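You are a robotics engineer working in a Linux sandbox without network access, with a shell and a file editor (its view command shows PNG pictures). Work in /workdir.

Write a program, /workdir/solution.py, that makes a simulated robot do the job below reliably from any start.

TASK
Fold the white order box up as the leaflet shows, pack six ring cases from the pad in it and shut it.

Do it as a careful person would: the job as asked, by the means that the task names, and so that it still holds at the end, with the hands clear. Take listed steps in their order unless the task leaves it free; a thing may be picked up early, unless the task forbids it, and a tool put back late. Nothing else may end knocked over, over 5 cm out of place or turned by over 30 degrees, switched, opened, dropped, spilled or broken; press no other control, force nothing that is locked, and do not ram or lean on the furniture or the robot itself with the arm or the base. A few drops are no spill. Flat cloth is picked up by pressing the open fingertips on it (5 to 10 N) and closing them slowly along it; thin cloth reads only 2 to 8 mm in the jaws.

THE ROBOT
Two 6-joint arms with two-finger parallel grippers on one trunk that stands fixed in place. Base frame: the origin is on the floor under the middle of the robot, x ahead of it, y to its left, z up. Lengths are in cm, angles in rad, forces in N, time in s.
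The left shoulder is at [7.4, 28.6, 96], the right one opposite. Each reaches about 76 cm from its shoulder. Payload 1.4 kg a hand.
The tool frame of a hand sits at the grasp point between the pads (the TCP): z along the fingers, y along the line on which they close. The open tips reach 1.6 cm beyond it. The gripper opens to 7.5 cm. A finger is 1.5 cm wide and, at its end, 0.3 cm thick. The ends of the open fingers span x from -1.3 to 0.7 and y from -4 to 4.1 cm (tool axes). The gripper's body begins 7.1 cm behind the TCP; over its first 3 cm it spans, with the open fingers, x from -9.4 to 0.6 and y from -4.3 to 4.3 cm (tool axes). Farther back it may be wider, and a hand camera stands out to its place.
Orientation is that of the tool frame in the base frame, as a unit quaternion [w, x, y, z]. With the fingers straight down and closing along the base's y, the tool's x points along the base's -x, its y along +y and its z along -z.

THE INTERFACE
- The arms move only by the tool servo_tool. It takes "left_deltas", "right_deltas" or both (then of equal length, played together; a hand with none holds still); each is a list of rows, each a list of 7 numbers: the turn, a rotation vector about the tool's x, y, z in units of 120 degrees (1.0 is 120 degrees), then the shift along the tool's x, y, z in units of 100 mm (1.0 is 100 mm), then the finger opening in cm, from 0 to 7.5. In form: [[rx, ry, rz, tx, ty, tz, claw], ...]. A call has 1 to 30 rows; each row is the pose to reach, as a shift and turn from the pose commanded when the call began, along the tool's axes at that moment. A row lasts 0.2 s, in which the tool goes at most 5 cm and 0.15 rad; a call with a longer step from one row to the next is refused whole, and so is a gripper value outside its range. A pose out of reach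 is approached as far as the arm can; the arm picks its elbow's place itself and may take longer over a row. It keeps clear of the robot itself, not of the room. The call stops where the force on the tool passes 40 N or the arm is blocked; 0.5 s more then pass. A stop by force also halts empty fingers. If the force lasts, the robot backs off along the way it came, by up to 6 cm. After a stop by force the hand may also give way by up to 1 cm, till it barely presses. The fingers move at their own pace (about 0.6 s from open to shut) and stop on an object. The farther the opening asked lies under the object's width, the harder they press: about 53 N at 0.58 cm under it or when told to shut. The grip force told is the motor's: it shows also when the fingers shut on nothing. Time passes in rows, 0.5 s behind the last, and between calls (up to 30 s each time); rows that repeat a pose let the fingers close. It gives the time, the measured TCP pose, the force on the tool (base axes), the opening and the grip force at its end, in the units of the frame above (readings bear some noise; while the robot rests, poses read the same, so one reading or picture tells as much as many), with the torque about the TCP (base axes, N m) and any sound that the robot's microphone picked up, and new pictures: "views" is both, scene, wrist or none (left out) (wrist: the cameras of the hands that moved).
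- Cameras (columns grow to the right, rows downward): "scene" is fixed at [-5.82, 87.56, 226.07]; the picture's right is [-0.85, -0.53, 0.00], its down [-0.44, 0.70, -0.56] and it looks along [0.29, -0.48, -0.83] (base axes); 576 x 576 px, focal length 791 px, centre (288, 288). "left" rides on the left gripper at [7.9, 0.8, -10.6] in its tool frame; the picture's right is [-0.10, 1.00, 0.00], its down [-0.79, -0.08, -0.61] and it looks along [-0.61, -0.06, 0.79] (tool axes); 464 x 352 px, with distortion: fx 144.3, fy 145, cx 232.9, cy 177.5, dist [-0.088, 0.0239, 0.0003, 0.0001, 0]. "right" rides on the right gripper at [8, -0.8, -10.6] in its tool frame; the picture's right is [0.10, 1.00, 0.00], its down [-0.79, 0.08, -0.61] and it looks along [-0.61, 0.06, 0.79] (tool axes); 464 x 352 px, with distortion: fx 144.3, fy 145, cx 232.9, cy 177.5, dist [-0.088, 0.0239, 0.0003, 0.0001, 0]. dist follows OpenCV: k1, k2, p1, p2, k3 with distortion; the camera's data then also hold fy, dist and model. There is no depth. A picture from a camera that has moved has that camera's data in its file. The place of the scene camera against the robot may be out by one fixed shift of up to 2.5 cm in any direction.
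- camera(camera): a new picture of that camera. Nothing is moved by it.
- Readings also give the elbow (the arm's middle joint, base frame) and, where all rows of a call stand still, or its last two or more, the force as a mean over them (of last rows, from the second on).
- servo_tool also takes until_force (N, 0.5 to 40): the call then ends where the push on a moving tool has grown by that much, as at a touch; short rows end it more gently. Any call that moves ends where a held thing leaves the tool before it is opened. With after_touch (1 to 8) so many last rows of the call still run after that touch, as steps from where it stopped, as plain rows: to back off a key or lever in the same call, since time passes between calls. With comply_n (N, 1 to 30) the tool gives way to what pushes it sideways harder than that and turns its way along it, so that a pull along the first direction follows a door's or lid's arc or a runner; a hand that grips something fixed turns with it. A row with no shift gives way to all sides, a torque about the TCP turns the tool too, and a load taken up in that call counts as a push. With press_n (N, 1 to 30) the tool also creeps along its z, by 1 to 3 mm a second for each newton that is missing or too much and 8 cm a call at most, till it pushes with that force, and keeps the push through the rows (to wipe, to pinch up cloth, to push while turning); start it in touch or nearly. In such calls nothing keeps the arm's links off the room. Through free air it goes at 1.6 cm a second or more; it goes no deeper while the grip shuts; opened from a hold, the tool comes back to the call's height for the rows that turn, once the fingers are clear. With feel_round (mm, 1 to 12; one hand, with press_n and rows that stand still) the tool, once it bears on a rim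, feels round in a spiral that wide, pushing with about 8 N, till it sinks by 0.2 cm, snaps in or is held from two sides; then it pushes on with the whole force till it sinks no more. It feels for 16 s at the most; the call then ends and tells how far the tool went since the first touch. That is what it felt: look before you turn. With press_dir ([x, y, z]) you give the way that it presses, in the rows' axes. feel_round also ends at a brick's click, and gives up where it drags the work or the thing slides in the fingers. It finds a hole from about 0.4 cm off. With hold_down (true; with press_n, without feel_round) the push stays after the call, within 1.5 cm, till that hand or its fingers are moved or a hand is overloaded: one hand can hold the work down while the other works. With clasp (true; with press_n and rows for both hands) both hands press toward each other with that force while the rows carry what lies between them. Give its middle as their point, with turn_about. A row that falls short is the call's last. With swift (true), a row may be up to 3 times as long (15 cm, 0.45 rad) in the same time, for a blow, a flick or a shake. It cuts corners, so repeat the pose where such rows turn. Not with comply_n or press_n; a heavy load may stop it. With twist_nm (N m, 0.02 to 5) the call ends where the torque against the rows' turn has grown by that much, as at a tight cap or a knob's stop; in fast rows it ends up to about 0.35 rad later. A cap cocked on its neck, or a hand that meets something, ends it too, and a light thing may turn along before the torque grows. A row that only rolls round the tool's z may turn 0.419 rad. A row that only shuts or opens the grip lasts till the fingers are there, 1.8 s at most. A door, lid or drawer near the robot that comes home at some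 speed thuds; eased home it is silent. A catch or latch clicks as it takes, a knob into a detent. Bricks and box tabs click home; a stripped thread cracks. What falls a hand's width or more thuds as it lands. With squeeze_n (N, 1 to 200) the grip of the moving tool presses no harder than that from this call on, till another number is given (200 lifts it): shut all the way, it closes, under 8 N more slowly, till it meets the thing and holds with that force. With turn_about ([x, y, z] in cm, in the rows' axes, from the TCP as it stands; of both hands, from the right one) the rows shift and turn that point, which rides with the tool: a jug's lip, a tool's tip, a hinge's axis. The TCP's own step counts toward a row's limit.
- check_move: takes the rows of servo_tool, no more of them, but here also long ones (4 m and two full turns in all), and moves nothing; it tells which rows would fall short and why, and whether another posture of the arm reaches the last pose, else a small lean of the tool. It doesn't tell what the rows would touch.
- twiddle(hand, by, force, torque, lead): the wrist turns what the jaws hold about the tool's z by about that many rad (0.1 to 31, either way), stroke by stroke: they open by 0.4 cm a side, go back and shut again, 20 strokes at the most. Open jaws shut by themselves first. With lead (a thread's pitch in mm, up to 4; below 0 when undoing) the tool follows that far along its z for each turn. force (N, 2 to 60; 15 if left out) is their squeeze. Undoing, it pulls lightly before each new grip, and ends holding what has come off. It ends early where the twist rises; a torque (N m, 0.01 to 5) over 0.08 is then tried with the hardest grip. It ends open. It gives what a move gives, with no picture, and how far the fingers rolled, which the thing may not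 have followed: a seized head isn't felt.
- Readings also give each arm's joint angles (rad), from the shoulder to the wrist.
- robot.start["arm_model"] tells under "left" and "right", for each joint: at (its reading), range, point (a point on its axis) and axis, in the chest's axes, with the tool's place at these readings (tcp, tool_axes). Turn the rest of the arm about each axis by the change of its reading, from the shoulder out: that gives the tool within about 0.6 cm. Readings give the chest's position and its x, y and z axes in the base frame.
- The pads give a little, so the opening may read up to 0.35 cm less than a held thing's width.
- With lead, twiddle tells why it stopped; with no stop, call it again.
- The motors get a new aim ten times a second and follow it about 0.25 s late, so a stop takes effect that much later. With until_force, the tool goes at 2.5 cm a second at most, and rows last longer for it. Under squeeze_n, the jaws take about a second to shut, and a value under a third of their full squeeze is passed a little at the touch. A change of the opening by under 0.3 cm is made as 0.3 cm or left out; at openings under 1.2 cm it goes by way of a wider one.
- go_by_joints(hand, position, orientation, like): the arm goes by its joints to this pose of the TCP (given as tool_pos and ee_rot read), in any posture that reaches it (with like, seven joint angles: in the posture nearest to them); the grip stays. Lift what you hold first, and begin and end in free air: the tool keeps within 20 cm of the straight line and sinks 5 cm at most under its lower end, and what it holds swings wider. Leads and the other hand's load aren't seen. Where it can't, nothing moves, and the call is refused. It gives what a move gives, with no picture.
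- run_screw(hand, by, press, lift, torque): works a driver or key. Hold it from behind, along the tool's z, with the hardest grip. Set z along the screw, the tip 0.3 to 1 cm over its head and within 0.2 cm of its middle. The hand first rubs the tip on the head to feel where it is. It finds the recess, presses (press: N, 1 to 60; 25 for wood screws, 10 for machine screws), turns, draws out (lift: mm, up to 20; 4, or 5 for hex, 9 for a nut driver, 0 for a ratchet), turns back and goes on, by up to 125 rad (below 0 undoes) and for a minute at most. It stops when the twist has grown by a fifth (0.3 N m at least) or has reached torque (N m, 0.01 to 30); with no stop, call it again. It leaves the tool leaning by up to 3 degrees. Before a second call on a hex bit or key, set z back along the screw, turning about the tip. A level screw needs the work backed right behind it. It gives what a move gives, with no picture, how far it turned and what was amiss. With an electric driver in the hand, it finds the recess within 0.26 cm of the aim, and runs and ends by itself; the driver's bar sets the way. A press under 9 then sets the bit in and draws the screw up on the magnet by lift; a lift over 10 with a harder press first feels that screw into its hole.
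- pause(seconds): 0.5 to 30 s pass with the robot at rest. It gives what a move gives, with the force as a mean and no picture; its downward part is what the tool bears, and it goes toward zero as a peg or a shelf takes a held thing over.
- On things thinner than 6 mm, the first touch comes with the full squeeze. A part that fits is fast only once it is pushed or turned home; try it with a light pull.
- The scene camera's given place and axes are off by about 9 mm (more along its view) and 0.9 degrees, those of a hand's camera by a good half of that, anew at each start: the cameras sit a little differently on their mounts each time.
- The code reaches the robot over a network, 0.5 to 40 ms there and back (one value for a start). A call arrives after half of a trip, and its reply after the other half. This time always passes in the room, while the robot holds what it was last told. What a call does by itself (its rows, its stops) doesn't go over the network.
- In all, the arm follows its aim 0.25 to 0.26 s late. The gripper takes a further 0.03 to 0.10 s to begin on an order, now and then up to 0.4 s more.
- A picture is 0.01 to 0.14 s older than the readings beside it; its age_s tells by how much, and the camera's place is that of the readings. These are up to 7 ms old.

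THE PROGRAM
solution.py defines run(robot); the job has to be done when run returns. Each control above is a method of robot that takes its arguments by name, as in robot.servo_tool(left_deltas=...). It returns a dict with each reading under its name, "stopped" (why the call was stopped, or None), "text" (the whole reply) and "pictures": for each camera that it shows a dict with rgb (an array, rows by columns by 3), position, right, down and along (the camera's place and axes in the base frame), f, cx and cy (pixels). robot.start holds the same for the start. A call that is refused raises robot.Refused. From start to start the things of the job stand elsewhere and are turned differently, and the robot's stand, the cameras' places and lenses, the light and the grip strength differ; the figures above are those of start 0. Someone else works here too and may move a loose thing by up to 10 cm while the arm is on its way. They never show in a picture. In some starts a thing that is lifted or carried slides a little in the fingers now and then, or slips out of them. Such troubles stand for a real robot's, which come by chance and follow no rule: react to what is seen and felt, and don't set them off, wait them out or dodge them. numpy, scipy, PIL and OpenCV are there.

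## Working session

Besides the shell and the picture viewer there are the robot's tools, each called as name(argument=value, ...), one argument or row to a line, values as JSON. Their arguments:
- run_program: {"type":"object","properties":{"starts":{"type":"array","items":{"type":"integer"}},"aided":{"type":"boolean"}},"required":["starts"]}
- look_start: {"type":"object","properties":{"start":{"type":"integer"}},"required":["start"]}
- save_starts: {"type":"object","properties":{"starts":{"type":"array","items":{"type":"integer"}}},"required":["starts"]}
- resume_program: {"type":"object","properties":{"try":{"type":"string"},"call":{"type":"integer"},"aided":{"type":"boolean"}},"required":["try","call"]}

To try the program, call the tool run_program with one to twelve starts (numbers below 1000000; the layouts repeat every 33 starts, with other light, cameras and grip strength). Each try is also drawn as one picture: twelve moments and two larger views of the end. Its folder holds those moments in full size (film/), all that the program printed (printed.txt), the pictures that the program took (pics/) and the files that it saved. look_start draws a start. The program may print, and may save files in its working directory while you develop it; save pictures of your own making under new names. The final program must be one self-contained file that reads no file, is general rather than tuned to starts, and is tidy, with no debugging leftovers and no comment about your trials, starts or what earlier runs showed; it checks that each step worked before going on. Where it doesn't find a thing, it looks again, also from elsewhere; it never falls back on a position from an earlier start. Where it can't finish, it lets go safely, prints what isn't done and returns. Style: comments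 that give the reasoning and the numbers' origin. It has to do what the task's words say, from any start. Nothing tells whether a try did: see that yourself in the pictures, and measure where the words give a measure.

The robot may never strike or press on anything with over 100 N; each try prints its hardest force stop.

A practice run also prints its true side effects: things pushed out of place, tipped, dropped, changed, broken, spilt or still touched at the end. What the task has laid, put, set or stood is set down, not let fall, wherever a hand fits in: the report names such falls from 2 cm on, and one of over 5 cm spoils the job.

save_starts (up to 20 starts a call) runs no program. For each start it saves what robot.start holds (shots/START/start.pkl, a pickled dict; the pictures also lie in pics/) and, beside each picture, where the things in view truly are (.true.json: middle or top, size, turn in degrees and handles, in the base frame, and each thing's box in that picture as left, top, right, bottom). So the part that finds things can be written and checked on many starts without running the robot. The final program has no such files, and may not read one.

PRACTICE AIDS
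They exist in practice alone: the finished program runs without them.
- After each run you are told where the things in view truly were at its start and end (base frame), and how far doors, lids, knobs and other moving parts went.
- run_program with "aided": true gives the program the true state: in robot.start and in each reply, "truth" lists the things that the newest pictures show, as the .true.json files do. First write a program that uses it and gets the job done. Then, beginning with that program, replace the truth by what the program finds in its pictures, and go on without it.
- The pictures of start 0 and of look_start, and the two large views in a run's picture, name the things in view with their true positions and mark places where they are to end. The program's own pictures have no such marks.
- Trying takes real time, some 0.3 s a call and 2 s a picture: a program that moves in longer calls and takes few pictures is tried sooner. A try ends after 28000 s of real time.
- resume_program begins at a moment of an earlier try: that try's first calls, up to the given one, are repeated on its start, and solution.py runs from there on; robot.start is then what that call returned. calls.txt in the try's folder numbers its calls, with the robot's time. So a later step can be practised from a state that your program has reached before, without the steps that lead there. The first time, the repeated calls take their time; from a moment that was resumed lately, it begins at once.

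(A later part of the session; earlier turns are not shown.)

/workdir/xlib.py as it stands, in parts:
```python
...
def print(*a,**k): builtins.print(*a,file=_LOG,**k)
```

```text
truly, at the start (base frame, cm): white order box middle [38.3, 5.5, 75.1], turned -14.0 degrees; ring case middle [41.7, -37.8, 76.9], turned 42.0 degrees; white order box inside top [38.3, 5.6, 75.3], turned -14.0 degrees; ring case middle [37.2, -19.6, 76.9], turned 43.0 degrees; ring case middle [42.5, -26.2, 76.9], turned 40.0 degrees; ring case middle [47.9, -32.8, 76.9], turned 35.0 degrees; ring case middle [31.0, -24.6, 76.9], turned 36.0 degrees; ring case middle [36.3, -31.2, 76.9], turned 44.0 degrees; white order box left front ear middle [23.4, -1.9, 75.1], turned to -0.0 degrees (shut 90.0, open 0.0); white order box front wall middle [35.7, -4.8, 75.1], turned to -0.0 degrees (shut 90.0, open 0.0); white order box wall top middle [35.0, -7.6, 75.1], turned to 0.0 degrees (shut 90.0, open 0.0); white order box left side middle [26.0, 8.5, 75.1], turned to 0.0 degrees (shut 90.0, open 0.0); white order box inner wall middle [34.4, -10.2, 75.1], turned to 0.0 degrees (shut 90.0, open 0.0); pad middle [39.4, -28.7, 75.3], turned 39.0 degrees; pink mould half middle [32.5, -50.0, 75.8], turned -84.0 degrees; white order box left back ear middle [28.6, 18.8, 75.1], turned to 0.0 degrees (shut 90.0, open 0.0)
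truly, at the end (base frame, cm): white order box middle [38.8, 0.5, 75.1], turned -22.0 degrees; ring case middle [44.9, 1.4, 76.6], turned -22.0 degrees; white order box inside top [38.8, 0.7, 75.3], turned -22.0 degrees; ring case middle [40.1, 3.4, 76.6], turned -22.0 degrees; ring case middle [35.0, 5.4, 76.6], turned -22.0 degrees; ring case middle [42.8, -4.3, 76.6], turned -23.0 degrees; ring case middle [37.8, -2.3, 76.6], turned -22.0 degrees; ring case middle [32.8, -0.1, 76.6], turned -22.0 degrees; pink mould half middle [32.5, -50.0, 75.8], turned -84.0 degrees; pad middle [39.4, -28.7, 75.3], turned 39.0 degrees; perforated flask middle [45.5, 57.1, 82.5], turned -90.0 degrees; yellow mould half middle [45.5, -50.0, 75.8], turned -95.0 degrees; white order box left back ear middle [34.8, 10.6, 77.6], turned to 90.0 degrees (shut 90.0, open 0.0); mould clamp middle [40.5, -65.0, 78.8], turned -90.0 degrees; white order box wall top middle [35.8, -6.7, 80.1], turned to 80.6 degrees (shut 90.0, open 0.0); white order box front wall middle [35.7, -7.0, 77.6], turned to 89.5 degrees (shut 90.0, open 0.0)
truly, parts that move: white order box left front ear turns from 90 (shut) to 0 (open) degrees: -0 at the start, -24.9 to 162.8 on the way, 89.6 at the end; white order box front wall turns from 90 (shut) to 0 (open) degrees: -0 at the start, -1.3 to 90.6 on the way, 89.5 at the end; white order box wall top turns from 90 (shut) to 0 (open) degrees: 0 at the start, -0.4 to 82.4 on the way, 80.6 at the end; white order box left side turns from 90 (shut) to 0 (open) degrees: 0 at the start, 0 to 147.8 on the way, 89.7 at the end; white order box inner wall turns from 90 (shut) to 0 (open) degrees: 0 at the start, 0 to 127.2 on the way, 98.5 at the end; white order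 box left back ear turns from 90 (shut) to 0 (open) degrees: 0 at the start, -25.1 to 172 on the way, 90 at the end; white order box left lid wing turns from 90 (shut) to 0 (open) degrees: 0 at the start, 0 to 158.1 on the way, 90 at the end; white order box lid flap turns from 90 (shut) to 0 (open) degrees: 0 at the start, 0 to 128.6 on the way, 85.1 at the end
Setback in raising the back wall: the back wall does not stay up.

start 275: the program ran to its end; ended at 1231 s after 868 calls; force stops 2, the hardest at 40 N; side effects: none; picture: runs/120_start275/film.png
truly, at the start (base frame, cm): white order box middle [46.7, 11.7, 75.1], turned 11.0 degrees; ring case middle [47.0, -24.7, 76.9], turned -17.0 degrees; white order box inside top [46.6, 11.8, 75.3], turned 11.0 degrees; ring case middle [44.4, -32.8, 76.9], turned -22.0 degrees; ring case middle [49.6, -16.6, 76.9], turned -14.0 degrees; ring case middle [42.0, -14.2, 76.9], turned -21.0 degrees; ring case middle [36.8, -30.4, 76.9], turned -15.0 degrees; ring case middle [39.4, -22.3, 76.9], turned -13.0 degrees; white order box left front ear middle [36.4, -1.3, 75.1], turned to -0.0 degrees (shut 90.0, open 0.0); white order box left side middle [34.3, 9.2, 75.1], turned to 0.0 degrees (shut 90.0, open 0.0); white order box left back ear middle [32.2, 19.6, 75.1], turned to 0.0 degrees (shut 90.0, open 0.0); white order box front wall middle [48.7, 1.3, 75.1], turned to -0.0 degrees (shut 90.0, open 0.0); pad middle [43.2, -23.5, 75.3], turned -18.0 degrees; white order box wall top middle [49.3, -1.5, 75.1], turned to 0.0 degrees (shut 90.0, open 0.0); white order box inner wall middle [49.8, -4.2, 75.1], turned to 0.0 degrees (shut 90.0, open 0.0); white order box back wall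 middle [44.6, 22.1, 75.1], turned to -0.0 degrees (shut 90.0, open 0.0)
truly, at the end (base frame, cm): white order box middle [40.8, 4.1, 75.1], turned -2.0 degrees; ring case middle [46.5, 6.9, 76.6], turned -1.0 degrees; white order box inside top [40.9, 4.3, 75.3], turned -2.0 degrees; ring case middle [41.0, 7.2, 76.6], turned -1.0 degrees; ring case middle [35.7, 7.2, 76.6], turned -3.0 degrees; ring case middle [46.3, 0.7, 76.6], turned -2.0 degrees; ring case middle [41.0, 1.1, 76.6], turned -2.0 degrees; ring case middle [35.1, 1.1, 76.6], turned -2.0 degrees; pink mould half middle [42.5, -45.0, 75.8], turned -84.0 degrees; pad middle [43.2, -23.5, 75.3], turned -18.0 degrees; yellow mould half middle [55.5, -45.0, 75.8], turned -95.0 degrees; white order box left back ear middle [33.7, 12.2, 77.6], turned to 89.5 degrees (shut 90.0, open 0.0); white order box back wall middle [41.1, 12.4, 77.6], turned to 87.6 degrees (shut 90.0, open 0.0); mould clamp middle [50.5, -60.0, 78.8], turned -90.0 degrees; perforated flask middle [55.5, 62.0, 82.5], turned -90.0 degrees; white order box right back ear middle [48.5, 11.7, 77.6], turned to 89.9 degrees (shut 90.0, open 0.0)
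truly, parts that move: white order box left front ear turns from 90 (shut) to 0 (open) degrees: -0 at the start, -18 to 160.9 on the way, 89.6 at the end; white order box left side turns from 90 (shut) to 0 (open) degrees: 0 at the start, 0 to 144.3 on the way, 89.6 at the end; white order box left back ear turns from 90 (shut) to 0 (open) degrees: 0 at the start, -20.8 to 172 on the way, 89.5 at the end; white order box front wall turns from 90 (shut) to 0 (open) degrees: -0 at the start, -1.3 to 90.6 on the way, 89.5 at the end; white order box wall top turns from 90 (shut) to 0 (open) degrees: 0 at the start, -0.5 to 81.5 on the way, 79.1 at the end; white order box inner wall turns from 90 (shut) to 0 (open) degrees: 0 at the start, 0 to 129 on the way, 99.9 at the end; white order box back wall turns from 90 (shut) to 0 (open) degrees: -0 at the start, -0.9 to 90.7 on the way, 87.6 at the end; white order box left lid wing turns from 90 (shut) to 0 (open) degrees: 0 at the start, 0 to 159.9 on the way, 90.8 at the end

start 278: the program ran to its end; ended at 1281 s after 920 calls; force stops 2, the hardest at 40 N; side effects: none; picture: runs/120_start278/film.png
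truly, at the start (base frame, cm): white order box middle [47.5, 34.2, 75.1], turned -14.0 degrees; ring case middle [53.7, -14.9, 76.9], turned 54.0 degrees; white order box inside top [47.6, 34.4, 75.3], turned -14.0 degrees; ring case middle [52.1, -3.3, 76.9], turned 52.0 degrees; ring case middle [40.4, -4.2, 76.9], turned 48.0 degrees; ring case middle [58.7, -8.6, 76.9], turned 47.0 degrees; ring case middle [47.0, -9.5, 76.9], turned 56.0 degrees; ring case middle [45.5, 2.0, 76.9], turned 55.0 degrees; white order box left front ear middle [32.7, 26.9, 75.1], turned to -0.0 degrees (shut 90.0, open 0.0); white order box inner wall middle [43.6, 18.6, 75.1], turned to -0.0 degrees (shut 90.0, open 0.0); white order box wall top middle [44.3, 21.2, 75.1], turned to -0.0 degrees (shut 90.0, open 0.0); white order box front wall middle [44.9, 23.9, 75.1], turned to -0.0 degrees (shut 90.0, open 0.0); pink mould half middle [42.5, -35.0, 75.8], turned -84.0 degrees; white order box left side middle [35.3, 37.3, 75.1], turned to 0.0 degrees (shut 90.0, open 0.0); locating pin middle [38.0, -63.5, 76.6], turned -90.0 degrees; mould clamp middle [50.5, -50.0, 78.8], turned -90.0 degrees
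truly, at the end (base frame, cm): white order box middle [38.1, 16.2, 75.1], turned -1.0 degrees; ring case middle [43.9, 17.9, 76.6], turned 89.0 degrees; white order box inside top [38.1, 16.4, 75.3], turned -1.0 degrees; ring case middle [38.1, 18.5, 76.6], turned 90.0 degrees; ring case middle [32.8, 18.8, 76.6], turned 89.0 degrees; ring case middle [43.8, 12.9, 76.6], turned 90.0 degrees; ring case middle [38.1, 13.3, 76.6], turned 89.0 degrees; ring case middle [32.5, 13.2, 76.6], turned 90.0 degrees; white order box left back ear middle [30.8, 24.2, 77.6], turned to 89.6 degrees (shut 90.0, open 0.0); pink mould half middle [42.5, -35.0, 75.8], turned -84.0 degrees; white order box back wall middle [38.2, 24.5, 77.6], turned to 87.6 degrees (shut 90.0, open 0.0); white order box right back ear middle [45.6, 24.0, 77.6], turned to 89.8 degrees (shut 90.0, open 0.0); white order box lid middle [38.1, 16.9, 79.7], turned to 94.8 degrees (shut 90.0, open 0.0); white order box left lid wing middle [28.4, 16.8, 77.8], turned to 89.9 degrees (shut 90.0, open 0.0); white order box left side middle [27.9, 16.4, 77.6], turned to 89.7 degrees (shut 90.0, open 0.0); mould clamp middle [50.5, -50.0, 78.8], turned -90.0 degrees
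truly, parts that move: white order box left front ear turns from 90 (shut) to 0 (open) degrees: -0 at the start, -24.5 to 165 on the way, 89.6 at the end; white order box inner wall turns from 90 (shut) to 0 (open) degrees: -0 at the start, -0.1 to 134.5 on the way, 99.4 at the end; white order box wall top turns from 90 (shut) to 0 (open) degrees: -0 at the start, -0.5 to 81.5 on the way, 79.7 at the end; white order box front wall turns from 90 (shut) to 0 (open) degrees: -0 at the start, -1 to 90.6 on the way, 89.5 at the end; white order box left side turns from 90 (shut) to 0 (open) degrees: 0 at the start, 0 to 147 on the way, 89.7 at the end; white order box left back ear turns from 90 (shut) to 0 (open) degrees: 0 at the start, -24.8 to 171.8 on the way, 89.6 at the end; white order box back wall turns from 90 (shut) to 0 (open) degrees: -0 at the start, -0.7 to 90.8 on the way, 87.6 at the end; white order box left lid wing turns from 90 (shut) to 0 (open) degrees: 0 at the start, 0 to 155.4 on the way, 89.9 at the end

start 281: the program ran to its end; ended at 1206 s after 845 calls; force stops 1, the hardest at 40 N; side effects: none; picture: runs/120_start281/film.png
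truly, at the start (base frame, cm): white order box middle [51.0, 13.5, 75.1], turned -172.0 degrees; ring case middle [52.0, -37.6, 76.9], turned -94.0 degrees; white order box inside top [51.0, 13.3, 75.3], turned -172.0 degrees; ring case middle [52.7, -29.7, 76.9], turned -90.0 degrees; ring case middle [60.5, -38.3, 76.9], turned -91.0 degrees; ring case middle [43.6, -37.0, 76.9], turned -99.0 degrees; ring case middle [44.2, -29.0, 76.9], turned -92.0 degrees; ring case middle [61.1, -30.3, 76.9], turned -98.0 degrees; white order box right back ear middle [39.9, 1.3, 75.1], turned to 0.0 degrees (shut 90.0, open 0.0); white order box right side middle [38.5, 11.8, 75.1], turned to 0.0 degrees (shut 90.0, open 0.0); white order box right lid wing middle [42.3, -8.9, 75.1], turned to 0.0 degrees (shut 90.0, open 0.0); pink mould half middle [42.5, -50.0, 75.8], turned -84.0 degrees; white order box right front ear middle [37.0, 22.4, 75.1], turned to -0.0 degrees (shut 90.0, open 0.0); white order box back wall middle [52.4, 3.0, 75.1], turned to -0.0 degrees (shut 90.0, open 0.0); white order box lid middle [53.8, -7.0, 75.1], turned to -0.0 degrees (shut 90.0, open 0.0); white order box front wall middle [49.5, 24.0, 75.1], turned to -0.0 degrees (shut 90.0, open 0.0)
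truly, at the end (base frame, cm): white order box middle [40.8, 3.0, 75.1], turned 1.0 degrees; ring case middle [46.2, 6.4, 76.6], turned -89.0 degrees; white order box inside top [40.8, 3.2, 75.3], turned 1.0 degrees; ring case middle [41.0, 6.1, 76.6], turned -88.0 degrees; ring case middle [35.5, 6.1, 76.6], turned -89.0 degrees; ring case middle [46.5, -0.1, 76.6], turned -88.0 degrees; ring case middle [40.9, -0.2, 76.6], turned -90.0 degrees; ring case middle [35.4, -0.2, 76.6], turned -89.0 degrees; pink mould half middle [42.5, -50.0, 75.8], turned -84.0 degrees; pad middle [52.4, -33.6, 75.3], turned -95.0 degrees; white order box left back ear middle [33.3, 10.8, 77.6], turned to 89.4 degrees (shut 90.0, open 0.0); perforated flask middle [55.5, 57.0, 82.5], turned -90.0 degrees; white order box back wall middle [40.7, 11.3, 77.6], turned to 87.6 degrees (shut 90.0, open 0.0); yellow mould half middle [55.5, -50.0, 75.8], turned -95.0 degrees; white order box right back ear middle [48.1, 11.0, 77.6], turned to 89.6 degrees (shut 90.0, open 0.0); white order box wall top middle [40.9, -4.8, 80.1], turned to 83.6 degrees (shut 90.0, open 0.0)
truly, parts that move: white order box right back ear turns from 90 (shut) to 0 (open) degrees: 0 at the start, -15.5 to 172 on the way, 89.6 at the end; white order box right side turns from 90 (shut) to 0 (open) degrees: 0 at the start, 0 to 143.5 on the way, 89.7 at the end; white order box right lid wing turns from 90 (shut) to 0 (open) degrees: 0 at the start, 0 to 163 on the way, 91 at the end; white order box right front ear turns from 90 (shut) to 0 (open) degrees: -0 at the start, -15.3 to 162.4 on the way, 89.6 at the end; white order box back wall turns from 90 (shut) to 0 (open) degrees: -0 at the start, -0.8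 to 90.7 on the way, 87.6 at the end; white order box lid turns from 90 (shut) to 0 (open) degrees: -0 at the start, -0.7 to 94.9 on the way, 94.9 at the end; white order box front wall turns from 90 (shut) to 0 (open) degrees: -0 at the start, -0.4 to 90.6 on the way, 89.4 at the end; white order box inner wall turns from 90 (shut) to 0 (open) degrees: -0 at the start, -0 to 122.9 on the way, 95.5 at the end

start 284: the program ran to its end; ended at 1381 s after 1003 calls; force stops 0; side effects: none; picture: runs/120_start284/film.png
truly, at the start (base frame, cm): white order box middle [44.5, 17.7, 75.1], turned -12.0 degrees; ring case middle [54.9, -4.8, 76.9], turned 47.0 degrees; white order box inside top [44.6, 17.9, 75.3], turned -12.0 degrees; ring case middle [66.5, -17.2, 76.9], turned 39.0 degrees; ring case middle [54.9, -16.4, 76.9], turned 48.0 degrees; ring case middle [49.1, -10.2, 76.9], turned 40.0 degrees; ring case middle [60.7, -11.0, 76.9], turned 44.0 degrees; ring case middle [60.7, -22.7, 76.9], turned 46.0 degrees; white order box left front ear middle [30.0, 9.8, 75.1], turned to -0.0 degrees (shut 90.0, open 0.0); white order box left side middle [32.2, 20.3, 75.1], turned to 0.0 degrees (shut 90.0, open 0.0); white order box front wall middle [42.4, 7.3, 75.1], turned to -0.0 degrees (shut 90.0, open 0.0); white order box wall top middle [41.8, 4.6, 75.1], turned to 0.0 degrees (shut 90.0, open 0.0); white order box inner wall middle [41.3, 1.9, 75.1], turned to 0.0 degrees (shut 90.0, open 0.0); white order box left back ear middle [34.3, 30.6, 75.1], turned to 0.0 degrees (shut 90.0, open 0.0); pink mould half middle [42.5, -40.0, 75.8], turned -84.0 degrees; white order box back wall middle [46.7, 28.1, 75.1], turned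 to -0.0 degrees (shut 90.0, open 0.0)
truly, at the end (base frame, cm): white order box middle [40.6, 8.2, 75.1], turned -7.0 degrees; ring case middle [46.4, 9.4, 76.6], turned 83.0 degrees; white order box inside top [40.6, 8.4, 75.3], turned -7.0 degrees; ring case middle [40.4, 9.7, 76.6], turned 82.0 degrees; ring case middle [35.1, 10.9, 76.6], turned 83.0 degrees; ring case middle [45.8, 3.9, 76.6], turned 173.0 degrees; pink mould half middle [42.5, -40.0, 75.8], turned -84.0 degrees; white order box left back ear middle [34.1, 16.9, 77.6], turned to 89.4 degrees (shut 90.0, open 0.0); white order box back wall middle [41.6, 16.4, 77.6], turned to 87.7 degrees (shut 90.0, open 0.0); yellow mould half middle [55.5, -40.0, 75.8], turned -95.0 degrees; mould clamp middle [50.5, -55.0, 78.8], turned -90.0 degrees; white order box left lid wing middle [31.0, 9.8, 77.8], turned to 90.3 degrees (shut 90.0, open 0.0); white order box left side middle [30.5, 9.4, 77.6], turned to 89.6 degrees (shut 90.0, open 0.0); white order box right back ear middle [48.9, 15.1, 77.6], turned to 89.9 degrees (shut 90.0, open 0.0); white order box lid middle [40.7, 8.9, 79.7], turned to 94.7 degrees (shut 90.0, open 0.0); locating pin middle [38.0, -68.5, 76.6], turned -90.0 degrees
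truly, parts that move: white order box left front ear turns from 90 (shut) to 0 (open) degrees: -0 at the start, -25.2 to 170.2 on the way, 89.6 at the end; white order box left side turns from 90 (shut) to 0 (open) degrees: 0 at the start, 0 to 147.1 on the way, 89.6 at the end; white order box front wall turns from 90 (shut) to 0 (open) degrees: -0 at the start, -1 to 90.7 on the way, 89.5 at the end; white order box wall top turns from 90 (shut) to 0 (open) degrees: 0 at the start, -0.4 to 84 on the way, 82.5 at the end; white order box inner wall turns from 90 (shut) to 0 (open) degrees: 0 at the start, 0 to 122.9 on the way, 96.6 at the end; white order box left back ear turns from 90 (shut) to 0 (open) degrees: 0 at the start, -25.5 to 172 on the way, 89.4 at the end; white order box back wall turns from 90 (shut) to 0 (open) degrees: -0 at the start, -0.5 to 90.8 on the way, 87.7 at the end; white order box left lid wing turns from 90 (shut) to 0 (open) degrees: 0 at the start, 0 to 159.1 on the way, 90.3 at the end

start 287: the program ran to its end; ended at 1340 s after 991 calls; force stops 1, the hardest at 40 N; side effects: none; picture: runs/120_start287/film.png
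truly, at the start (base frame, cm): white order box middle [42.6, 5.2, 75.1], turned 20.0 degrees; ring case middle [45.8, -19.2, 76.9], turned -169.0 degrees; white order box inside top [42.6, 5.3, 75.3], turned 20.0 degrees; ring case middle [53.5, -17.1, 76.9], turned -162.0 degrees; ring case middle [58.1, -33.4, 76.9], turned -168.0 degrees; ring case middle [50.4, -35.6, 76.9], turned -161.0 degrees; ring case middle [48.1, -27.4, 76.9], turned -164.0 degrees; ring case middle [55.8, -25.2, 76.9], turned -160.0 degrees; white order box left side middle [30.8, 0.8, 75.1], turned to 0.0 degrees (shut 90.0, open 0.0); white order box left back ear middle [27.1, 10.7, 75.1], turned to 0.0 degrees (shut 90.0, open 0.0); white order box left front ear middle [34.6, -9.3, 75.1], turned to -0.0 degrees (shut 90.0, open 0.0); pink mould half middle [37.5, -50.0, 75.8], turned -84.0 degrees; white order box back wall middle [38.9, 15.1, 75.1], turned to -0.0 degrees (shut 90.0, open 0.0); white order box left lid wing middle [24.4, 20.8, 75.1], turned to 0.0 degrees (shut 90.0, open 0.0); pad middle [52.0, -26.3, 75.3], turned -165.0 degrees; white order box front wall middle [46.3, -4.8, 75.1], turned to -0.0 degrees (shut 90.0, open 0.0)
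truly, at the end (base frame, cm): white order box middle [41.4, 3.5, 75.1], turned 0.0 degrees; ring case middle [46.7, 6.5, 76.6], turned -179.0 degrees; white order box inside top [41.4, 3.7, 75.3], turned 0.0 degrees; ring case middle [41.0, 6.5, 76.6], turned -179.0 degrees; ring case middle [35.7, 6.5, 76.6], turned -179.0 degrees; ring case middle [46.6, 0.6, 76.6], turned -179.0 degrees; ring case middle [41.1, 0.6, 76.6], turned -179.0 degrees; ring case middle [35.5, 0.6, 76.6], turned -180.0 degrees; pink mould half middle [37.5, -50.0, 75.8], turned -84.0 degrees; perforated flask middle [50.5, 57.0, 82.5], turned -90.0 degrees; yellow mould half middle [50.5, -50.0, 75.8], turned -95.0 degrees; pad middle [52.0, -26.3, 75.3], turned -165.0 degrees; white order box left back ear middle [34.0, 11.4, 77.6], turned to 89.6 degrees (shut 90.0, open 0.0); white order box back wall middle [41.4, 11.8, 77.6], turned to 87.6 degrees (shut 90.0, open 0.0); mould clamp middle [45.5, -65.0, 78.8], turned -90.0 degrees; white order box right back ear middle [48.8, 11.4, 77.6], turned to 89.7 degrees (shut 90.0, open 0.0)
truly, parts that move: white order box left side turns from 90 (shut) to 0 (open) degrees: 0 at the start, 0 to 144.3 on the way, 89.7 at the end; white order box left back ear turns from 90 (shut) to 0 (open) degrees: 0 at the start, -18.3 to 172 on the way, 89.6 at the end; white order box left front ear turns from 90 (shut) to 0 (open) degrees: -0 at the start, -18 to 168 on the way, 89.6 at the end; white order box back wall turns from 90 (shut) to 0 (open) degrees: -0 at the start, -0.9 to 90.6 on the way, 87.6 at the end; white order box left lid wing turns from 90 (shut) to 0 (open) degrees: 0 at the start, 0 to 155 on the way, 89.4 at the end;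 white order box front wall turns from 90 (shut) to 0 (open) degrees: -0 at the start, -1.1 to 90.6 on the way, 89.4 at the end; white order box lid flap turns from 90 (shut) to 0 (open) degrees: 0 at the start, 0 to 129.2 on the way, 85 at the end; white order box lid turns from 90 (shut) to 0 (open) degrees: -0 at the start, -1.3 to 94.7 on the way, 94.7 at the end
Setback in creasing the lid: the box cannot be moved.
Setback in creasing the lid: the box cannot be moved.

start 291: the program ran to its end; ended at 2119 s after 1282 calls; force stops 0; side effects: none; picture: runs/120_start291/film.png
truly, at the start (base frame, cm): white order box middle [48.9, 23.2, 75.1], turned -17.0 degrees; ring case middle [51.5, -18.9, 76.9], turned 52.0 degrees; white order box inside top [49.0, 23.4, 75.3], turned -17.0 degrees; ring case middle [63.1, -18.9, 76.9], turned 43.0 degrees; ring case middle [56.9, -13.1, 76.9], turned 48.0 degrees; ring case middle [45.3, -13.1, 76.9], turned 44.0 degrees; ring case middle [57.6, -24.8, 76.9], turned 50.0 degrees; ring case middle [50.7, -7.3, 76.9], turned 51.0 degrees; white order box left front ear middle [33.7, 16.8, 75.1], turned to -0.0 degrees (shut 90.0, open 0.0); white order box inner wall middle [44.1, 7.8, 75.1], turned to 0.0 degrees (shut 90.0, open 0.0); white order box wall top middle [44.9, 10.4, 75.1], turned to 0.0 degrees (shut 90.0, open 0.0); white order box front wall middle [45.7, 13.1, 75.1], turned to -0.0 degrees (shut 90.0, open 0.0); white order box left side middle [36.9, 27.0, 75.1], turned to 0.0 degrees (shut 90.0, open 0.0); white order box right front ear middle [57.7, 9.2, 75.1], turned to -0.0 degrees (shut 90.0, open 0.0); locating pin middle [43.0, -63.5, 76.6], turned -90.0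 degrees; white order box left back ear middle [40.1, 37.1, 75.1], turned to 0.0 degrees (shut 90.0, open 0.0)
truly, at the end (base frame, cm): white order box middle [42.1, 20.2, 75.1], turned 3.0 degrees; ring case middle [51.5, -18.9, 76.9], turned 52.0 degrees; white order box inside top [42.1, 20.4, 75.3], turned 3.0 degrees; ring case middle [63.1, -18.9, 76.9], turned 43.0 degrees; ring case middle [56.9, -13.1, 76.9], turned 48.0 degrees; ring case middle [45.3, -13.1, 76.9], turned 44.0 degrees; ring case middle [57.6, -24.8, 76.9], turned 50.0 degrees; ring case middle [50.7, -7.3, 76.9], turned 51.0 degrees; white order box left lid wing middle [29.6, 40.7, 75.2], turned to 0.0 degrees (shut 90.0, open 0.0); white order box left back ear middle [34.2, 27.4, 77.8], turned to 95.1 degrees (shut 90.0, open 0.0); white order box lid middle [41.2, 40.9, 75.2], turned to -0.2 degrees (shut 90.0, open 0.0); white order box back wall middle [41.6, 30.8, 75.2], turned to 0.2 degrees (shut 90.0, open 0.0); white order box lid flap middle [40.7, 50.5, 75.2], turned to 0.0 degrees (shut 90.0, open 0.0); white order box left side middle [31.8, 19.7, 77.6], turned to 85.1 degrees (shut 90.0, open 0.0); pink mould half middle [47.5, -35.0, 75.8], turned -84.0 degrees; white order box right back ear middle [49.5, 28.3, 78.0], turned to 90.5 degrees (shut 90.0, open 0.0)
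truly, parts that move: white order box left front ear turns from 90 (shut) to 0 (open) degrees: -0 at the start, -20.7 to 165.3 on the way, 91 at the end; white order box inner wall turns from 90 (shut) to 0 (open) degrees: 0 at the start, 0 to 46.3 on the way, 35.4 at the end; white order box wall top turns from 90 (shut) to 0 (open) degrees: 0 at the start, -1.6 to 1 on the way, -1.5 at the end; white order box front wall turns from 90 (shut) to 0 (open) degrees: -0 at the start, -0.8 to 33.7 on the way, 21.3 at the end; white order box left side turns from 90 (shut) to 0 (open) degrees: 0 at the start, 0 to 145.6 on the way, 85.1 at the end; white order box right front ear turns from 90 (shut) to 0 (open) degrees: -0 at the start, -22.9 to 153.9 on the way, 84.8 at the end; white order box left back ear turns from 90 (shut) to 0 (open) degrees: 0 at the start, -21 to 172 on the way, 95.1 at the end; white order box left lid wing turns from 90 (shut) to 0 (open) degrees: 0 at the start, 0 to 0.1 on the way, 0 at the end
Setback in locking the front wall: the front wall does not lock.
Setback in locking the front wall: the front wall does not lock.
Setback in locking the front wall: the front wall does not lock.
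Not done: locking the front wall, creasing the lid, raising the back wall, packing, shutting the lid.

start 293: the program ran to its end; ended at 1284 s after 964 calls; force stops 0; side effects: none; picture: runs/120_start293/film.png
truly, at the start (base frame, cm): white order box middle [50.3, 25.1, 75.1], turned 16.0 degrees; ring case middle [44.7, -7.8, 76.9], turned 62.0 degrees; white order box inside top [50.2, 25.2, 75.3], turned 16.0 degrees; ring case middle [55.8, -4.1, 76.9], turned 66.0 degrees; ring case middle [63.5, -7.6, 76.9], turned 61.0 degrees; ring case middle [60.2, -14.9, 76.9], turned 68.0 degrees; ring case middle [48.1, -0.5, 76.9], turned 69.0 degrees; ring case middle [52.5, -11.3, 76.9], turned 70.0 degrees; white order box left front ear middle [41.1, 11.3, 75.1], turned to -0.0 degrees (shut 90.0, open 0.0); white order box left side middle [38.1, 21.6, 75.1], turned to 0.0 degrees (shut 90.0, open 0.0); white order box left back ear middle [35.3, 31.8, 75.1], turned to 0.0 degrees (shut 90.0, open 0.0); white order box front wall middle [53.2, 14.8, 75.1], turned to -0.0 degrees (shut 90.0, open 0.0); pink mould half middle [47.5, -30.0, 75.8], turned -84.0 degrees; white order box wall top middle [53.9, 12.1, 75.1], turned to 0.0 degrees (shut 90.0, open 0.0); white order box inner wall middle [54.7, 9.5, 75.1], turned to 0.0 degrees (shut 90.0, open 0.0); pad middle [54.1, -7.7, 75.3], turned 65.0 degrees
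truly, at the end (base frame, cm): white order box middle [40.1, 14.0, 75.1], turned -1.0 degrees; ring case middle [45.7, 15.9, 76.6], turned 178.0 degrees; white order box inside top [40.1, 14.2, 75.3], turned -1.0 degrees; ring case middle [40.0, 16.3, 76.6], turned 178.0 degrees; ring case middle [34.3, 16.5, 76.6], turned 179.0 degrees; ring case middle [45.5, 10.9, 76.6], turned 178.0 degrees; ring case middle [40.0, 11.2, 76.6], turned 178.0 degrees; ring case middle [34.1, 11.2, 76.6], turned 89.0 degrees; white order box left back ear middle [32.9, 22.0, 77.6], turned to 89.7 degrees (shut 90.0, open 0.0); white order box back wall middle [40.3, 22.3, 77.6], turned to 87.7 degrees (shut 90.0, open 0.0); pink mould half middle [47.5, -30.0, 75.8], turned -84.0 degrees; white order box right back ear middle [47.7, 21.7, 77.6], turned to 89.9 degrees (shut 90.0, open 0.0); white order box lid middle [40.2, 14.7, 79.7], turned to 94.7 degrees (shut 90.0, open 0.0); white order box left lid wing middle [30.4, 14.7, 77.8], turned to 87.9 degrees (shut 90.0, open 0.0); white order box left side middle [30.0, 14.2, 77.6], turned to 89.7 degrees (shut 90.0, open 0.0); mould clamp middle [55.5, -45.0, 78.8], turned -90.0 degrees
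truly, parts that move: white order box left front ear turns from 90 (shut) to 0 (open) degrees: -0 at the start, -15.5 to 172 on the way, 89.6 at the end; white order box left side turns from 90 (shut) to 0 (open) degrees: 0 at the start, 0 to 143.5 on the way, 89.7 at the end; white order box left back ear turns from 90 (shut) to 0 (open) degrees: 0 at the start, -15.8 to 172 on the way, 89.7 at the end; white order box front wall turns from 90 (shut) to 0 (open) degrees: -0 at the start, -0.5 to 90.6 on the way, 89.5 at the end; white order box wall top turns from 90 (shut) to 0 (open) degrees: 0 at the start, -0.6 to 82.7 on the way, 80.7 at the end; white order box inner wall turns from 90 (shut) to 0 (open) degrees: 0 at the start, 0 to 132.7 on the way, 98.4 at the end; white order box left lid wing turns from 90 (shut) to 0 (open) degrees: 0 at the start, 0 to 145.9 on the way, 87.9 at the end; white order box lid turns from 90 (shut) to 0 (open) degrees: -0 at the start, -2.7 to 94.7 on the way, 94.7 at the end

start 296: the program ran to its end; ended at 1150 s after 824 calls; force stops 2, the hardest at 40 N; side effects: none; picture: runs/120_start296/film.png
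truly, at the start (base frame, cm): white order box middle [39.9, 22.5, 75.1], turned 18.0 degrees; ring case middle [42.0, -10.2, 76.9], turned 117.0 degrees; white order box inside top [39.8, 22.7, 75.3], turned 18.0 degrees; ring case middle [49.9, -6.9, 76.9], turned 115.0 degrees; ring case middle [31.1, -6.0, 76.9], turned 116.0 degrees; ring case middle [39.0, -2.8, 76.9], turned 113.0 degrees; ring case middle [34.2, -13.4, 76.9], turned 109.0 degrees; ring case middle [46.8, 0.5, 76.9], turned 108.0 degrees; white order box left side middle [27.9, 18.7, 75.1], turned to 0.0 degrees (shut 90.0, open 0.0); white order box front wall middle [43.1, 12.4, 75.1], turned to -0.0 degrees (shut 90.0, open 0.0); pad middle [40.5, -6.5, 75.3], turned 112.0 degrees; white order box left front ear middle [31.1, 8.5, 75.1], turned to -0.0 degrees (shut 90.0, open 0.0); white order box left back ear middle [24.7, 28.8, 75.1], turned to 0.0 degrees (shut 90.0, open 0.0); white order box back wall middle [36.7, 32.7, 75.1], turned to -0.0 degrees (shut 90.0, open 0.0); white order box wall top middle [44.0, 9.8, 75.1], turned to 0.0 degrees (shut 90.0, open 0.0); white order box inner wall middle [44.8, 7.1, 75.1], turned to 0.0 degrees (shut 90.0, open 0.0)
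truly, at the end (base frame, cm): white order box middle [37.6, 14.9, 75.1], turned -11.0 degrees; white order box inside top [37.7, 15.1, 75.3], turned -11.0 degrees; ring case middle [32.4, 18.5, 76.6], turned 168.0 degrees; ring case middle [42.7, 11.1, 76.6], turned 168.0 degrees; ring case middle [37.1, 12.1, 76.6], turned 169.0 degrees; ring case middle [31.5, 13.3, 76.6], turned 169.0 degrees; pink mould half middle [37.5, -30.0, 75.8], turned -84.0 degrees; white order box left back ear middle [31.9, 24.0, 77.6], turned to 89.6 degrees (shut 90.0, open 0.0); mould clamp middle [45.5, -45.0, 78.8], turned -90.0 degrees; white order box back wall middle [39.2, 23.0, 77.6], turned to 87.6 degrees (shut 90.0, open 0.0); locating pin middle [33.0, -58.5, 76.6], turned -90.0 degrees; white order box left lid wing middle [28.2, 17.2, 77.8], turned to 90.8 degrees (shut 90.0, open 0.0); white order box left side middle [27.7, 16.9, 77.6], turned to 89.7 degrees (shut 90.0, open 0.0); spacer middle [37.2, -59.5, 76.7], turned -90.0 degrees; white order box lid middle [37.8, 15.6, 79.7], turned to 94.8 degrees (shut 90.0, open 0.0); yellow mould half middle [50.5, -30.0, 75.8], turned -95.0 degrees
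truly, parts that move: white order box left side turns from 90 (shut) to 0 (open) degrees: 0 at the start, 0 to 143.7 on the way, 89.7 at the end; white order box front wall turns from 90 (shut) to 0 (open) degrees: -0 at the start, -1 to 90.6 on the way, 89.5 at the end; white order box left front ear turns from 90 (shut) to 0 (open) degrees: -0 at the start, -16.4 to 172 on the way, 89.6 at the end; white order box left back ear turns from 90 (shut) to 0 (open) degrees: 0 at the start, -16.7 to 172 on the way, 89.6 at the end; white order box back wall turns from 90 (shut) to 0 (open) degrees: -0 at the start, -0.4 to 90.7 on the way, 87.6 at the end; white order box wall top turns from 90 (shut) to 0 (open) degrees: 0 at the start, -0.5 to 84.1 on the way, 82.7 at the end; white order box inner wall turns from 90 (shut) to 0 (open) degrees: 0 at the start, 0 to 124.3 on the way, 96.4 at the end; white order box lid turns from 90 (shut) to 0 (open) degrees: -0 at the start, -0.2 to 94.8 on the way, 94.8 at the end
```

```bash
cd /workdir; cmp solution.py final_120.py && echo same; cat runs/120_start291/printed.txt | head; python3 - <<'E'
from PIL import Image, ImageDraw
import glob
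S=[264,266,269,272,275,278,281,284,287,291,293,296]
o=Image.new('RGB',(4*400,3*340))
for k,s in enumerate(S):
    im=Image.open(sorted(glob.glob(f'/workdir/runs/120_start{s}/film/*'))[-1]).convert('RGB')
    im.thumbnail((400,340)); ImageDraw.Draw(im).text((4,4),str(s),fill='red'); o.paste(im,(k%4*400,k//4*340))
o.save('/tmp/ends.png')
E
```

```text
same
Setback in locking the front wall: the front wall does not lock.
Setback in locking the front wall: the front wall does not lock.
Setback in locking the front wall: the front wall does not lock.
Not done: locking the front wall, creasing the lid, raising the back wall, packing, shutting the lid.
```

View /tmp/ends.png

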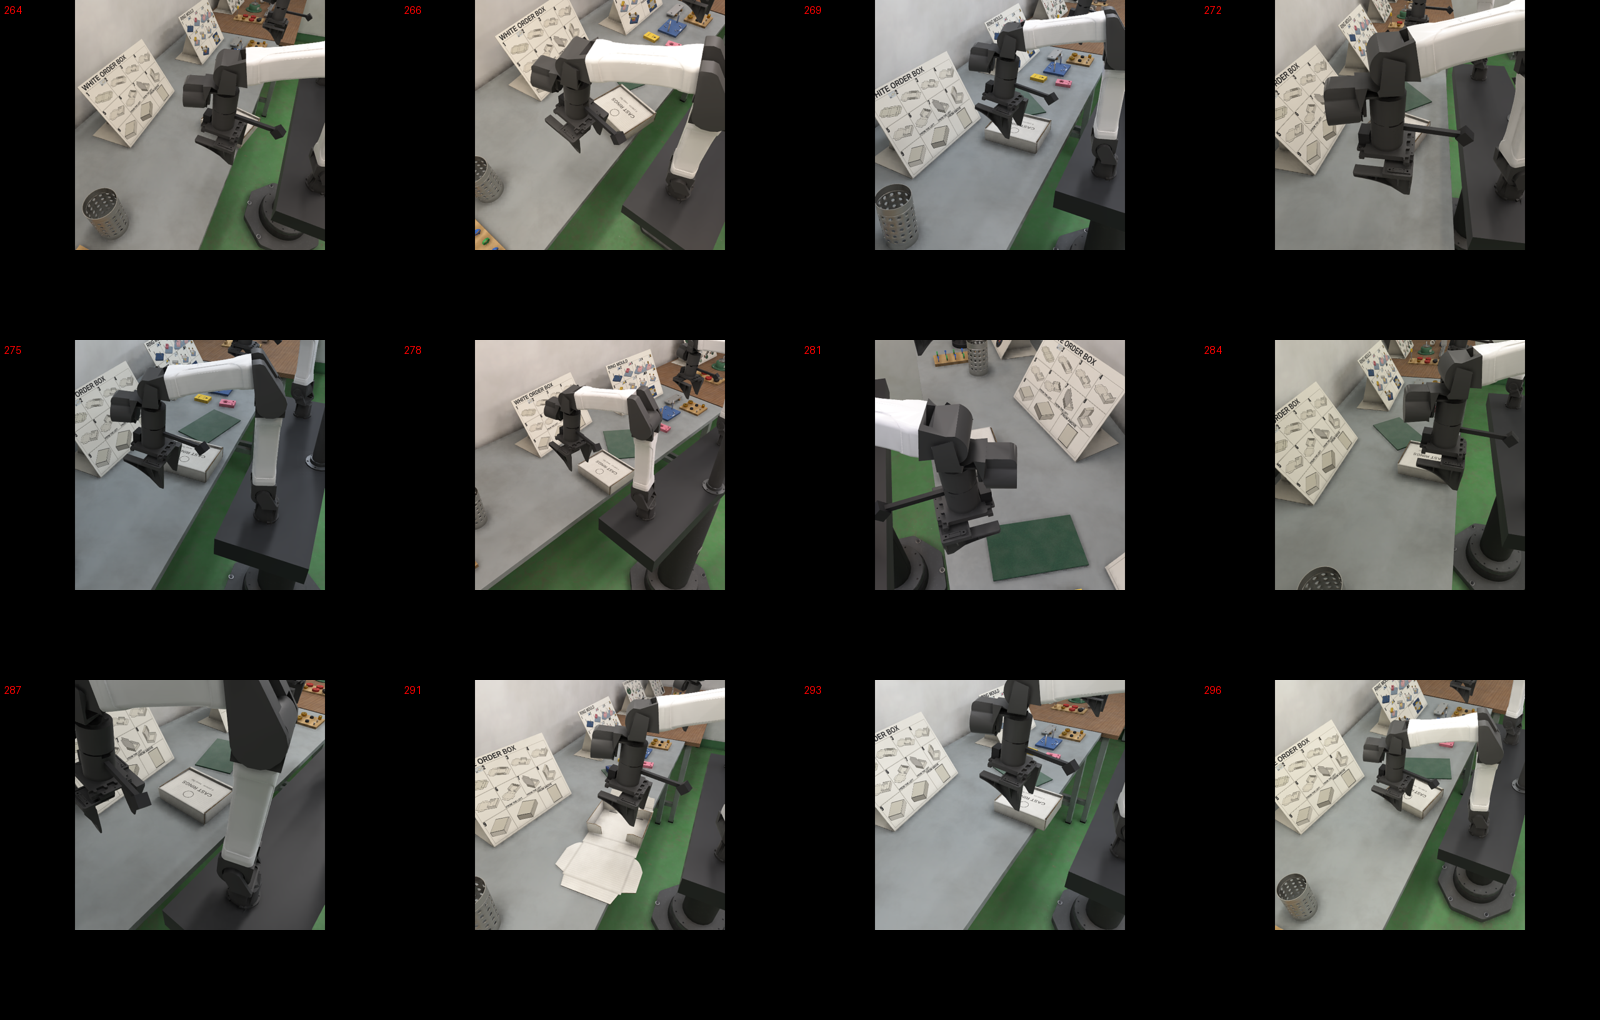

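View /workdir/runs/120_start291/film.png

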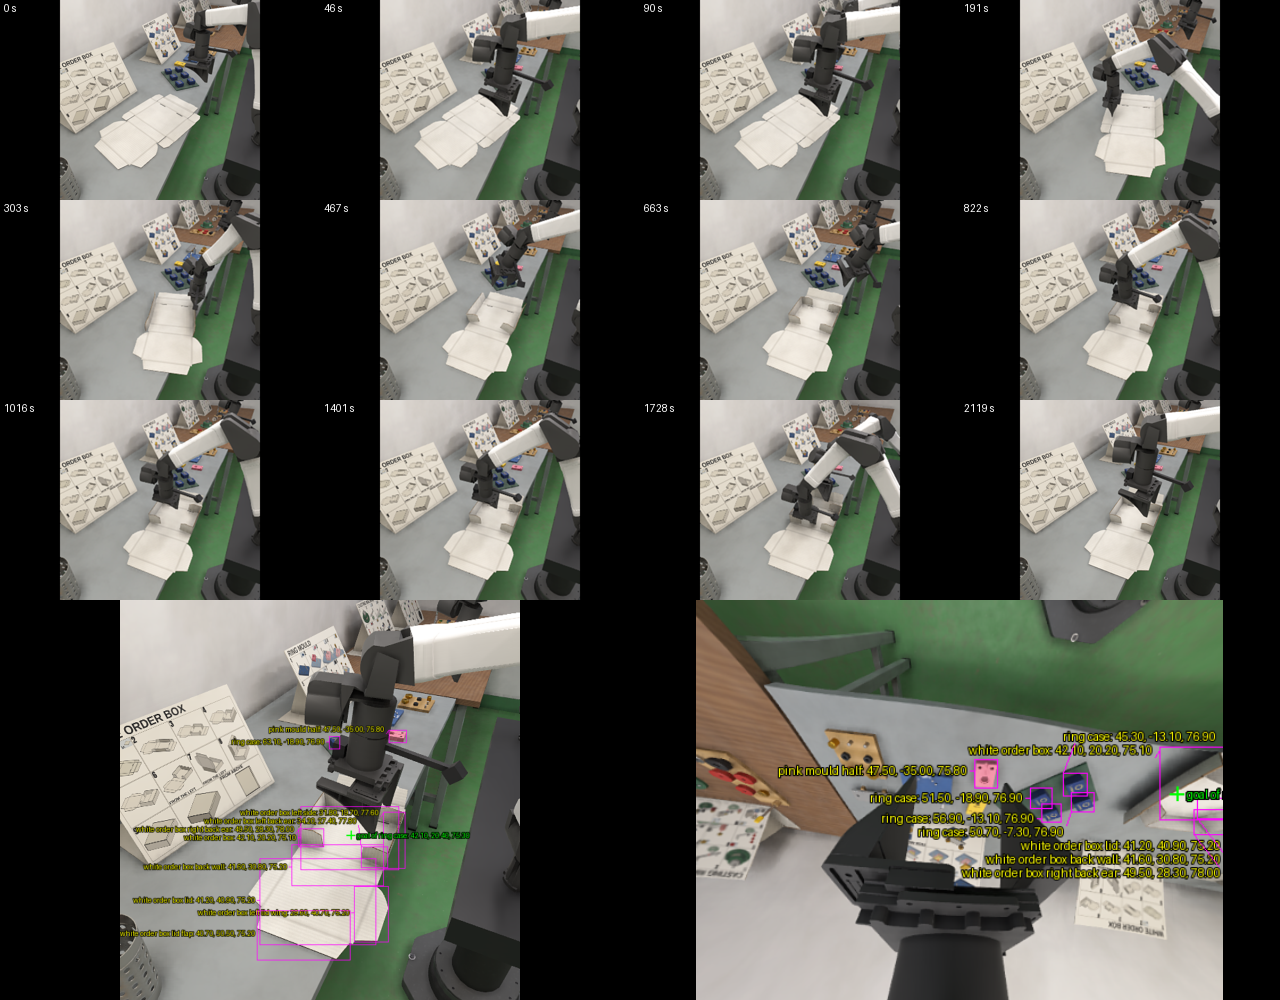

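```bash
cd /workdir; python3 - <<'E'
from PIL import Image, ImageDraw
import glob, os, re
def pics(s): return sorted((f for f in glob.glob(f'/workdir/runs/120_start{s}/pics/*') if f.endswith(('.png','.jpg'))), key=lambda f:int(re.match(r'\d+',os.path.basename(f))[0]))
rows=[(284,(-8,-6,-5,-3)),(296,(-8,-6,-5,-3)),(272,(-6,-4,-3,-1))]
o=Image.new('RGB',(4*400,3*304))
for r,(s,idx) in enumerate(rows):
    P=pics(s)
    for c,i in enumerate(idx):
        im=Image.open(P[i]).convert('RGB'); im.thumbnail((400,304)); ImageDraw.Draw(im).text((4,4),f'{s} {os.path.basename(P[i])}',fill='red'); o.paste(im,(c*400,r*304))
o.save('/tmp/chk.png')
P=pics(291); print(len(P))
o=Image.new('RGB',(3*464,2*352))
for k,i in enumerate((-1,-2,-21,-41,-70,-90)):
    im=Image.open(P[i]).convert('RGB'); ImageDraw.Draw(im).text((4,4),os.path.basename(P[i]),fill='red'); o.paste(im,(k%3*464,k//3*352))
o.save('/tmp/chk2.png')
E
awk '{printf "%s:%d%s ", $1,$2,substr($4,1,2)}' runs/120_start291/calls.txt | tr ' ' '\n' | sed -n '1235,1282p' | tr '\n' ' '
```

```text
162
1235:2030se 1236:2030ch 1237:2033se 1238:2039se 1239:2041se 1240:2043se 1241:2044se 1242:2047se 1243:2047ch 1244:2047ch 1245:2049se 1246:2050pa 1247:2050ca 1248:2051se 1249:2052pa 1250:2052ca 1251:2058ch 1252:2060se 1253:2063se 1254:2063ch 1255:2066se 1256:2072se 1257:2074se 1258:2076se 1259:2077se 1260:2080se 1261:2080ch 1262:2080ch 1263:2082se 1264:2083pa 1265:2084pa 1266:2084ca 1267:2085se 1268:2086pa 1269:2087pa 1270:2087ca 1271:2093ch 1272:2095se 1273:2098se 1274:2098ch 1275:2101se 1276:2108se 1277:2110se 1278:2112se 1279:2113se 1280:2116se 1281:2117se 1282:2118se 
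```

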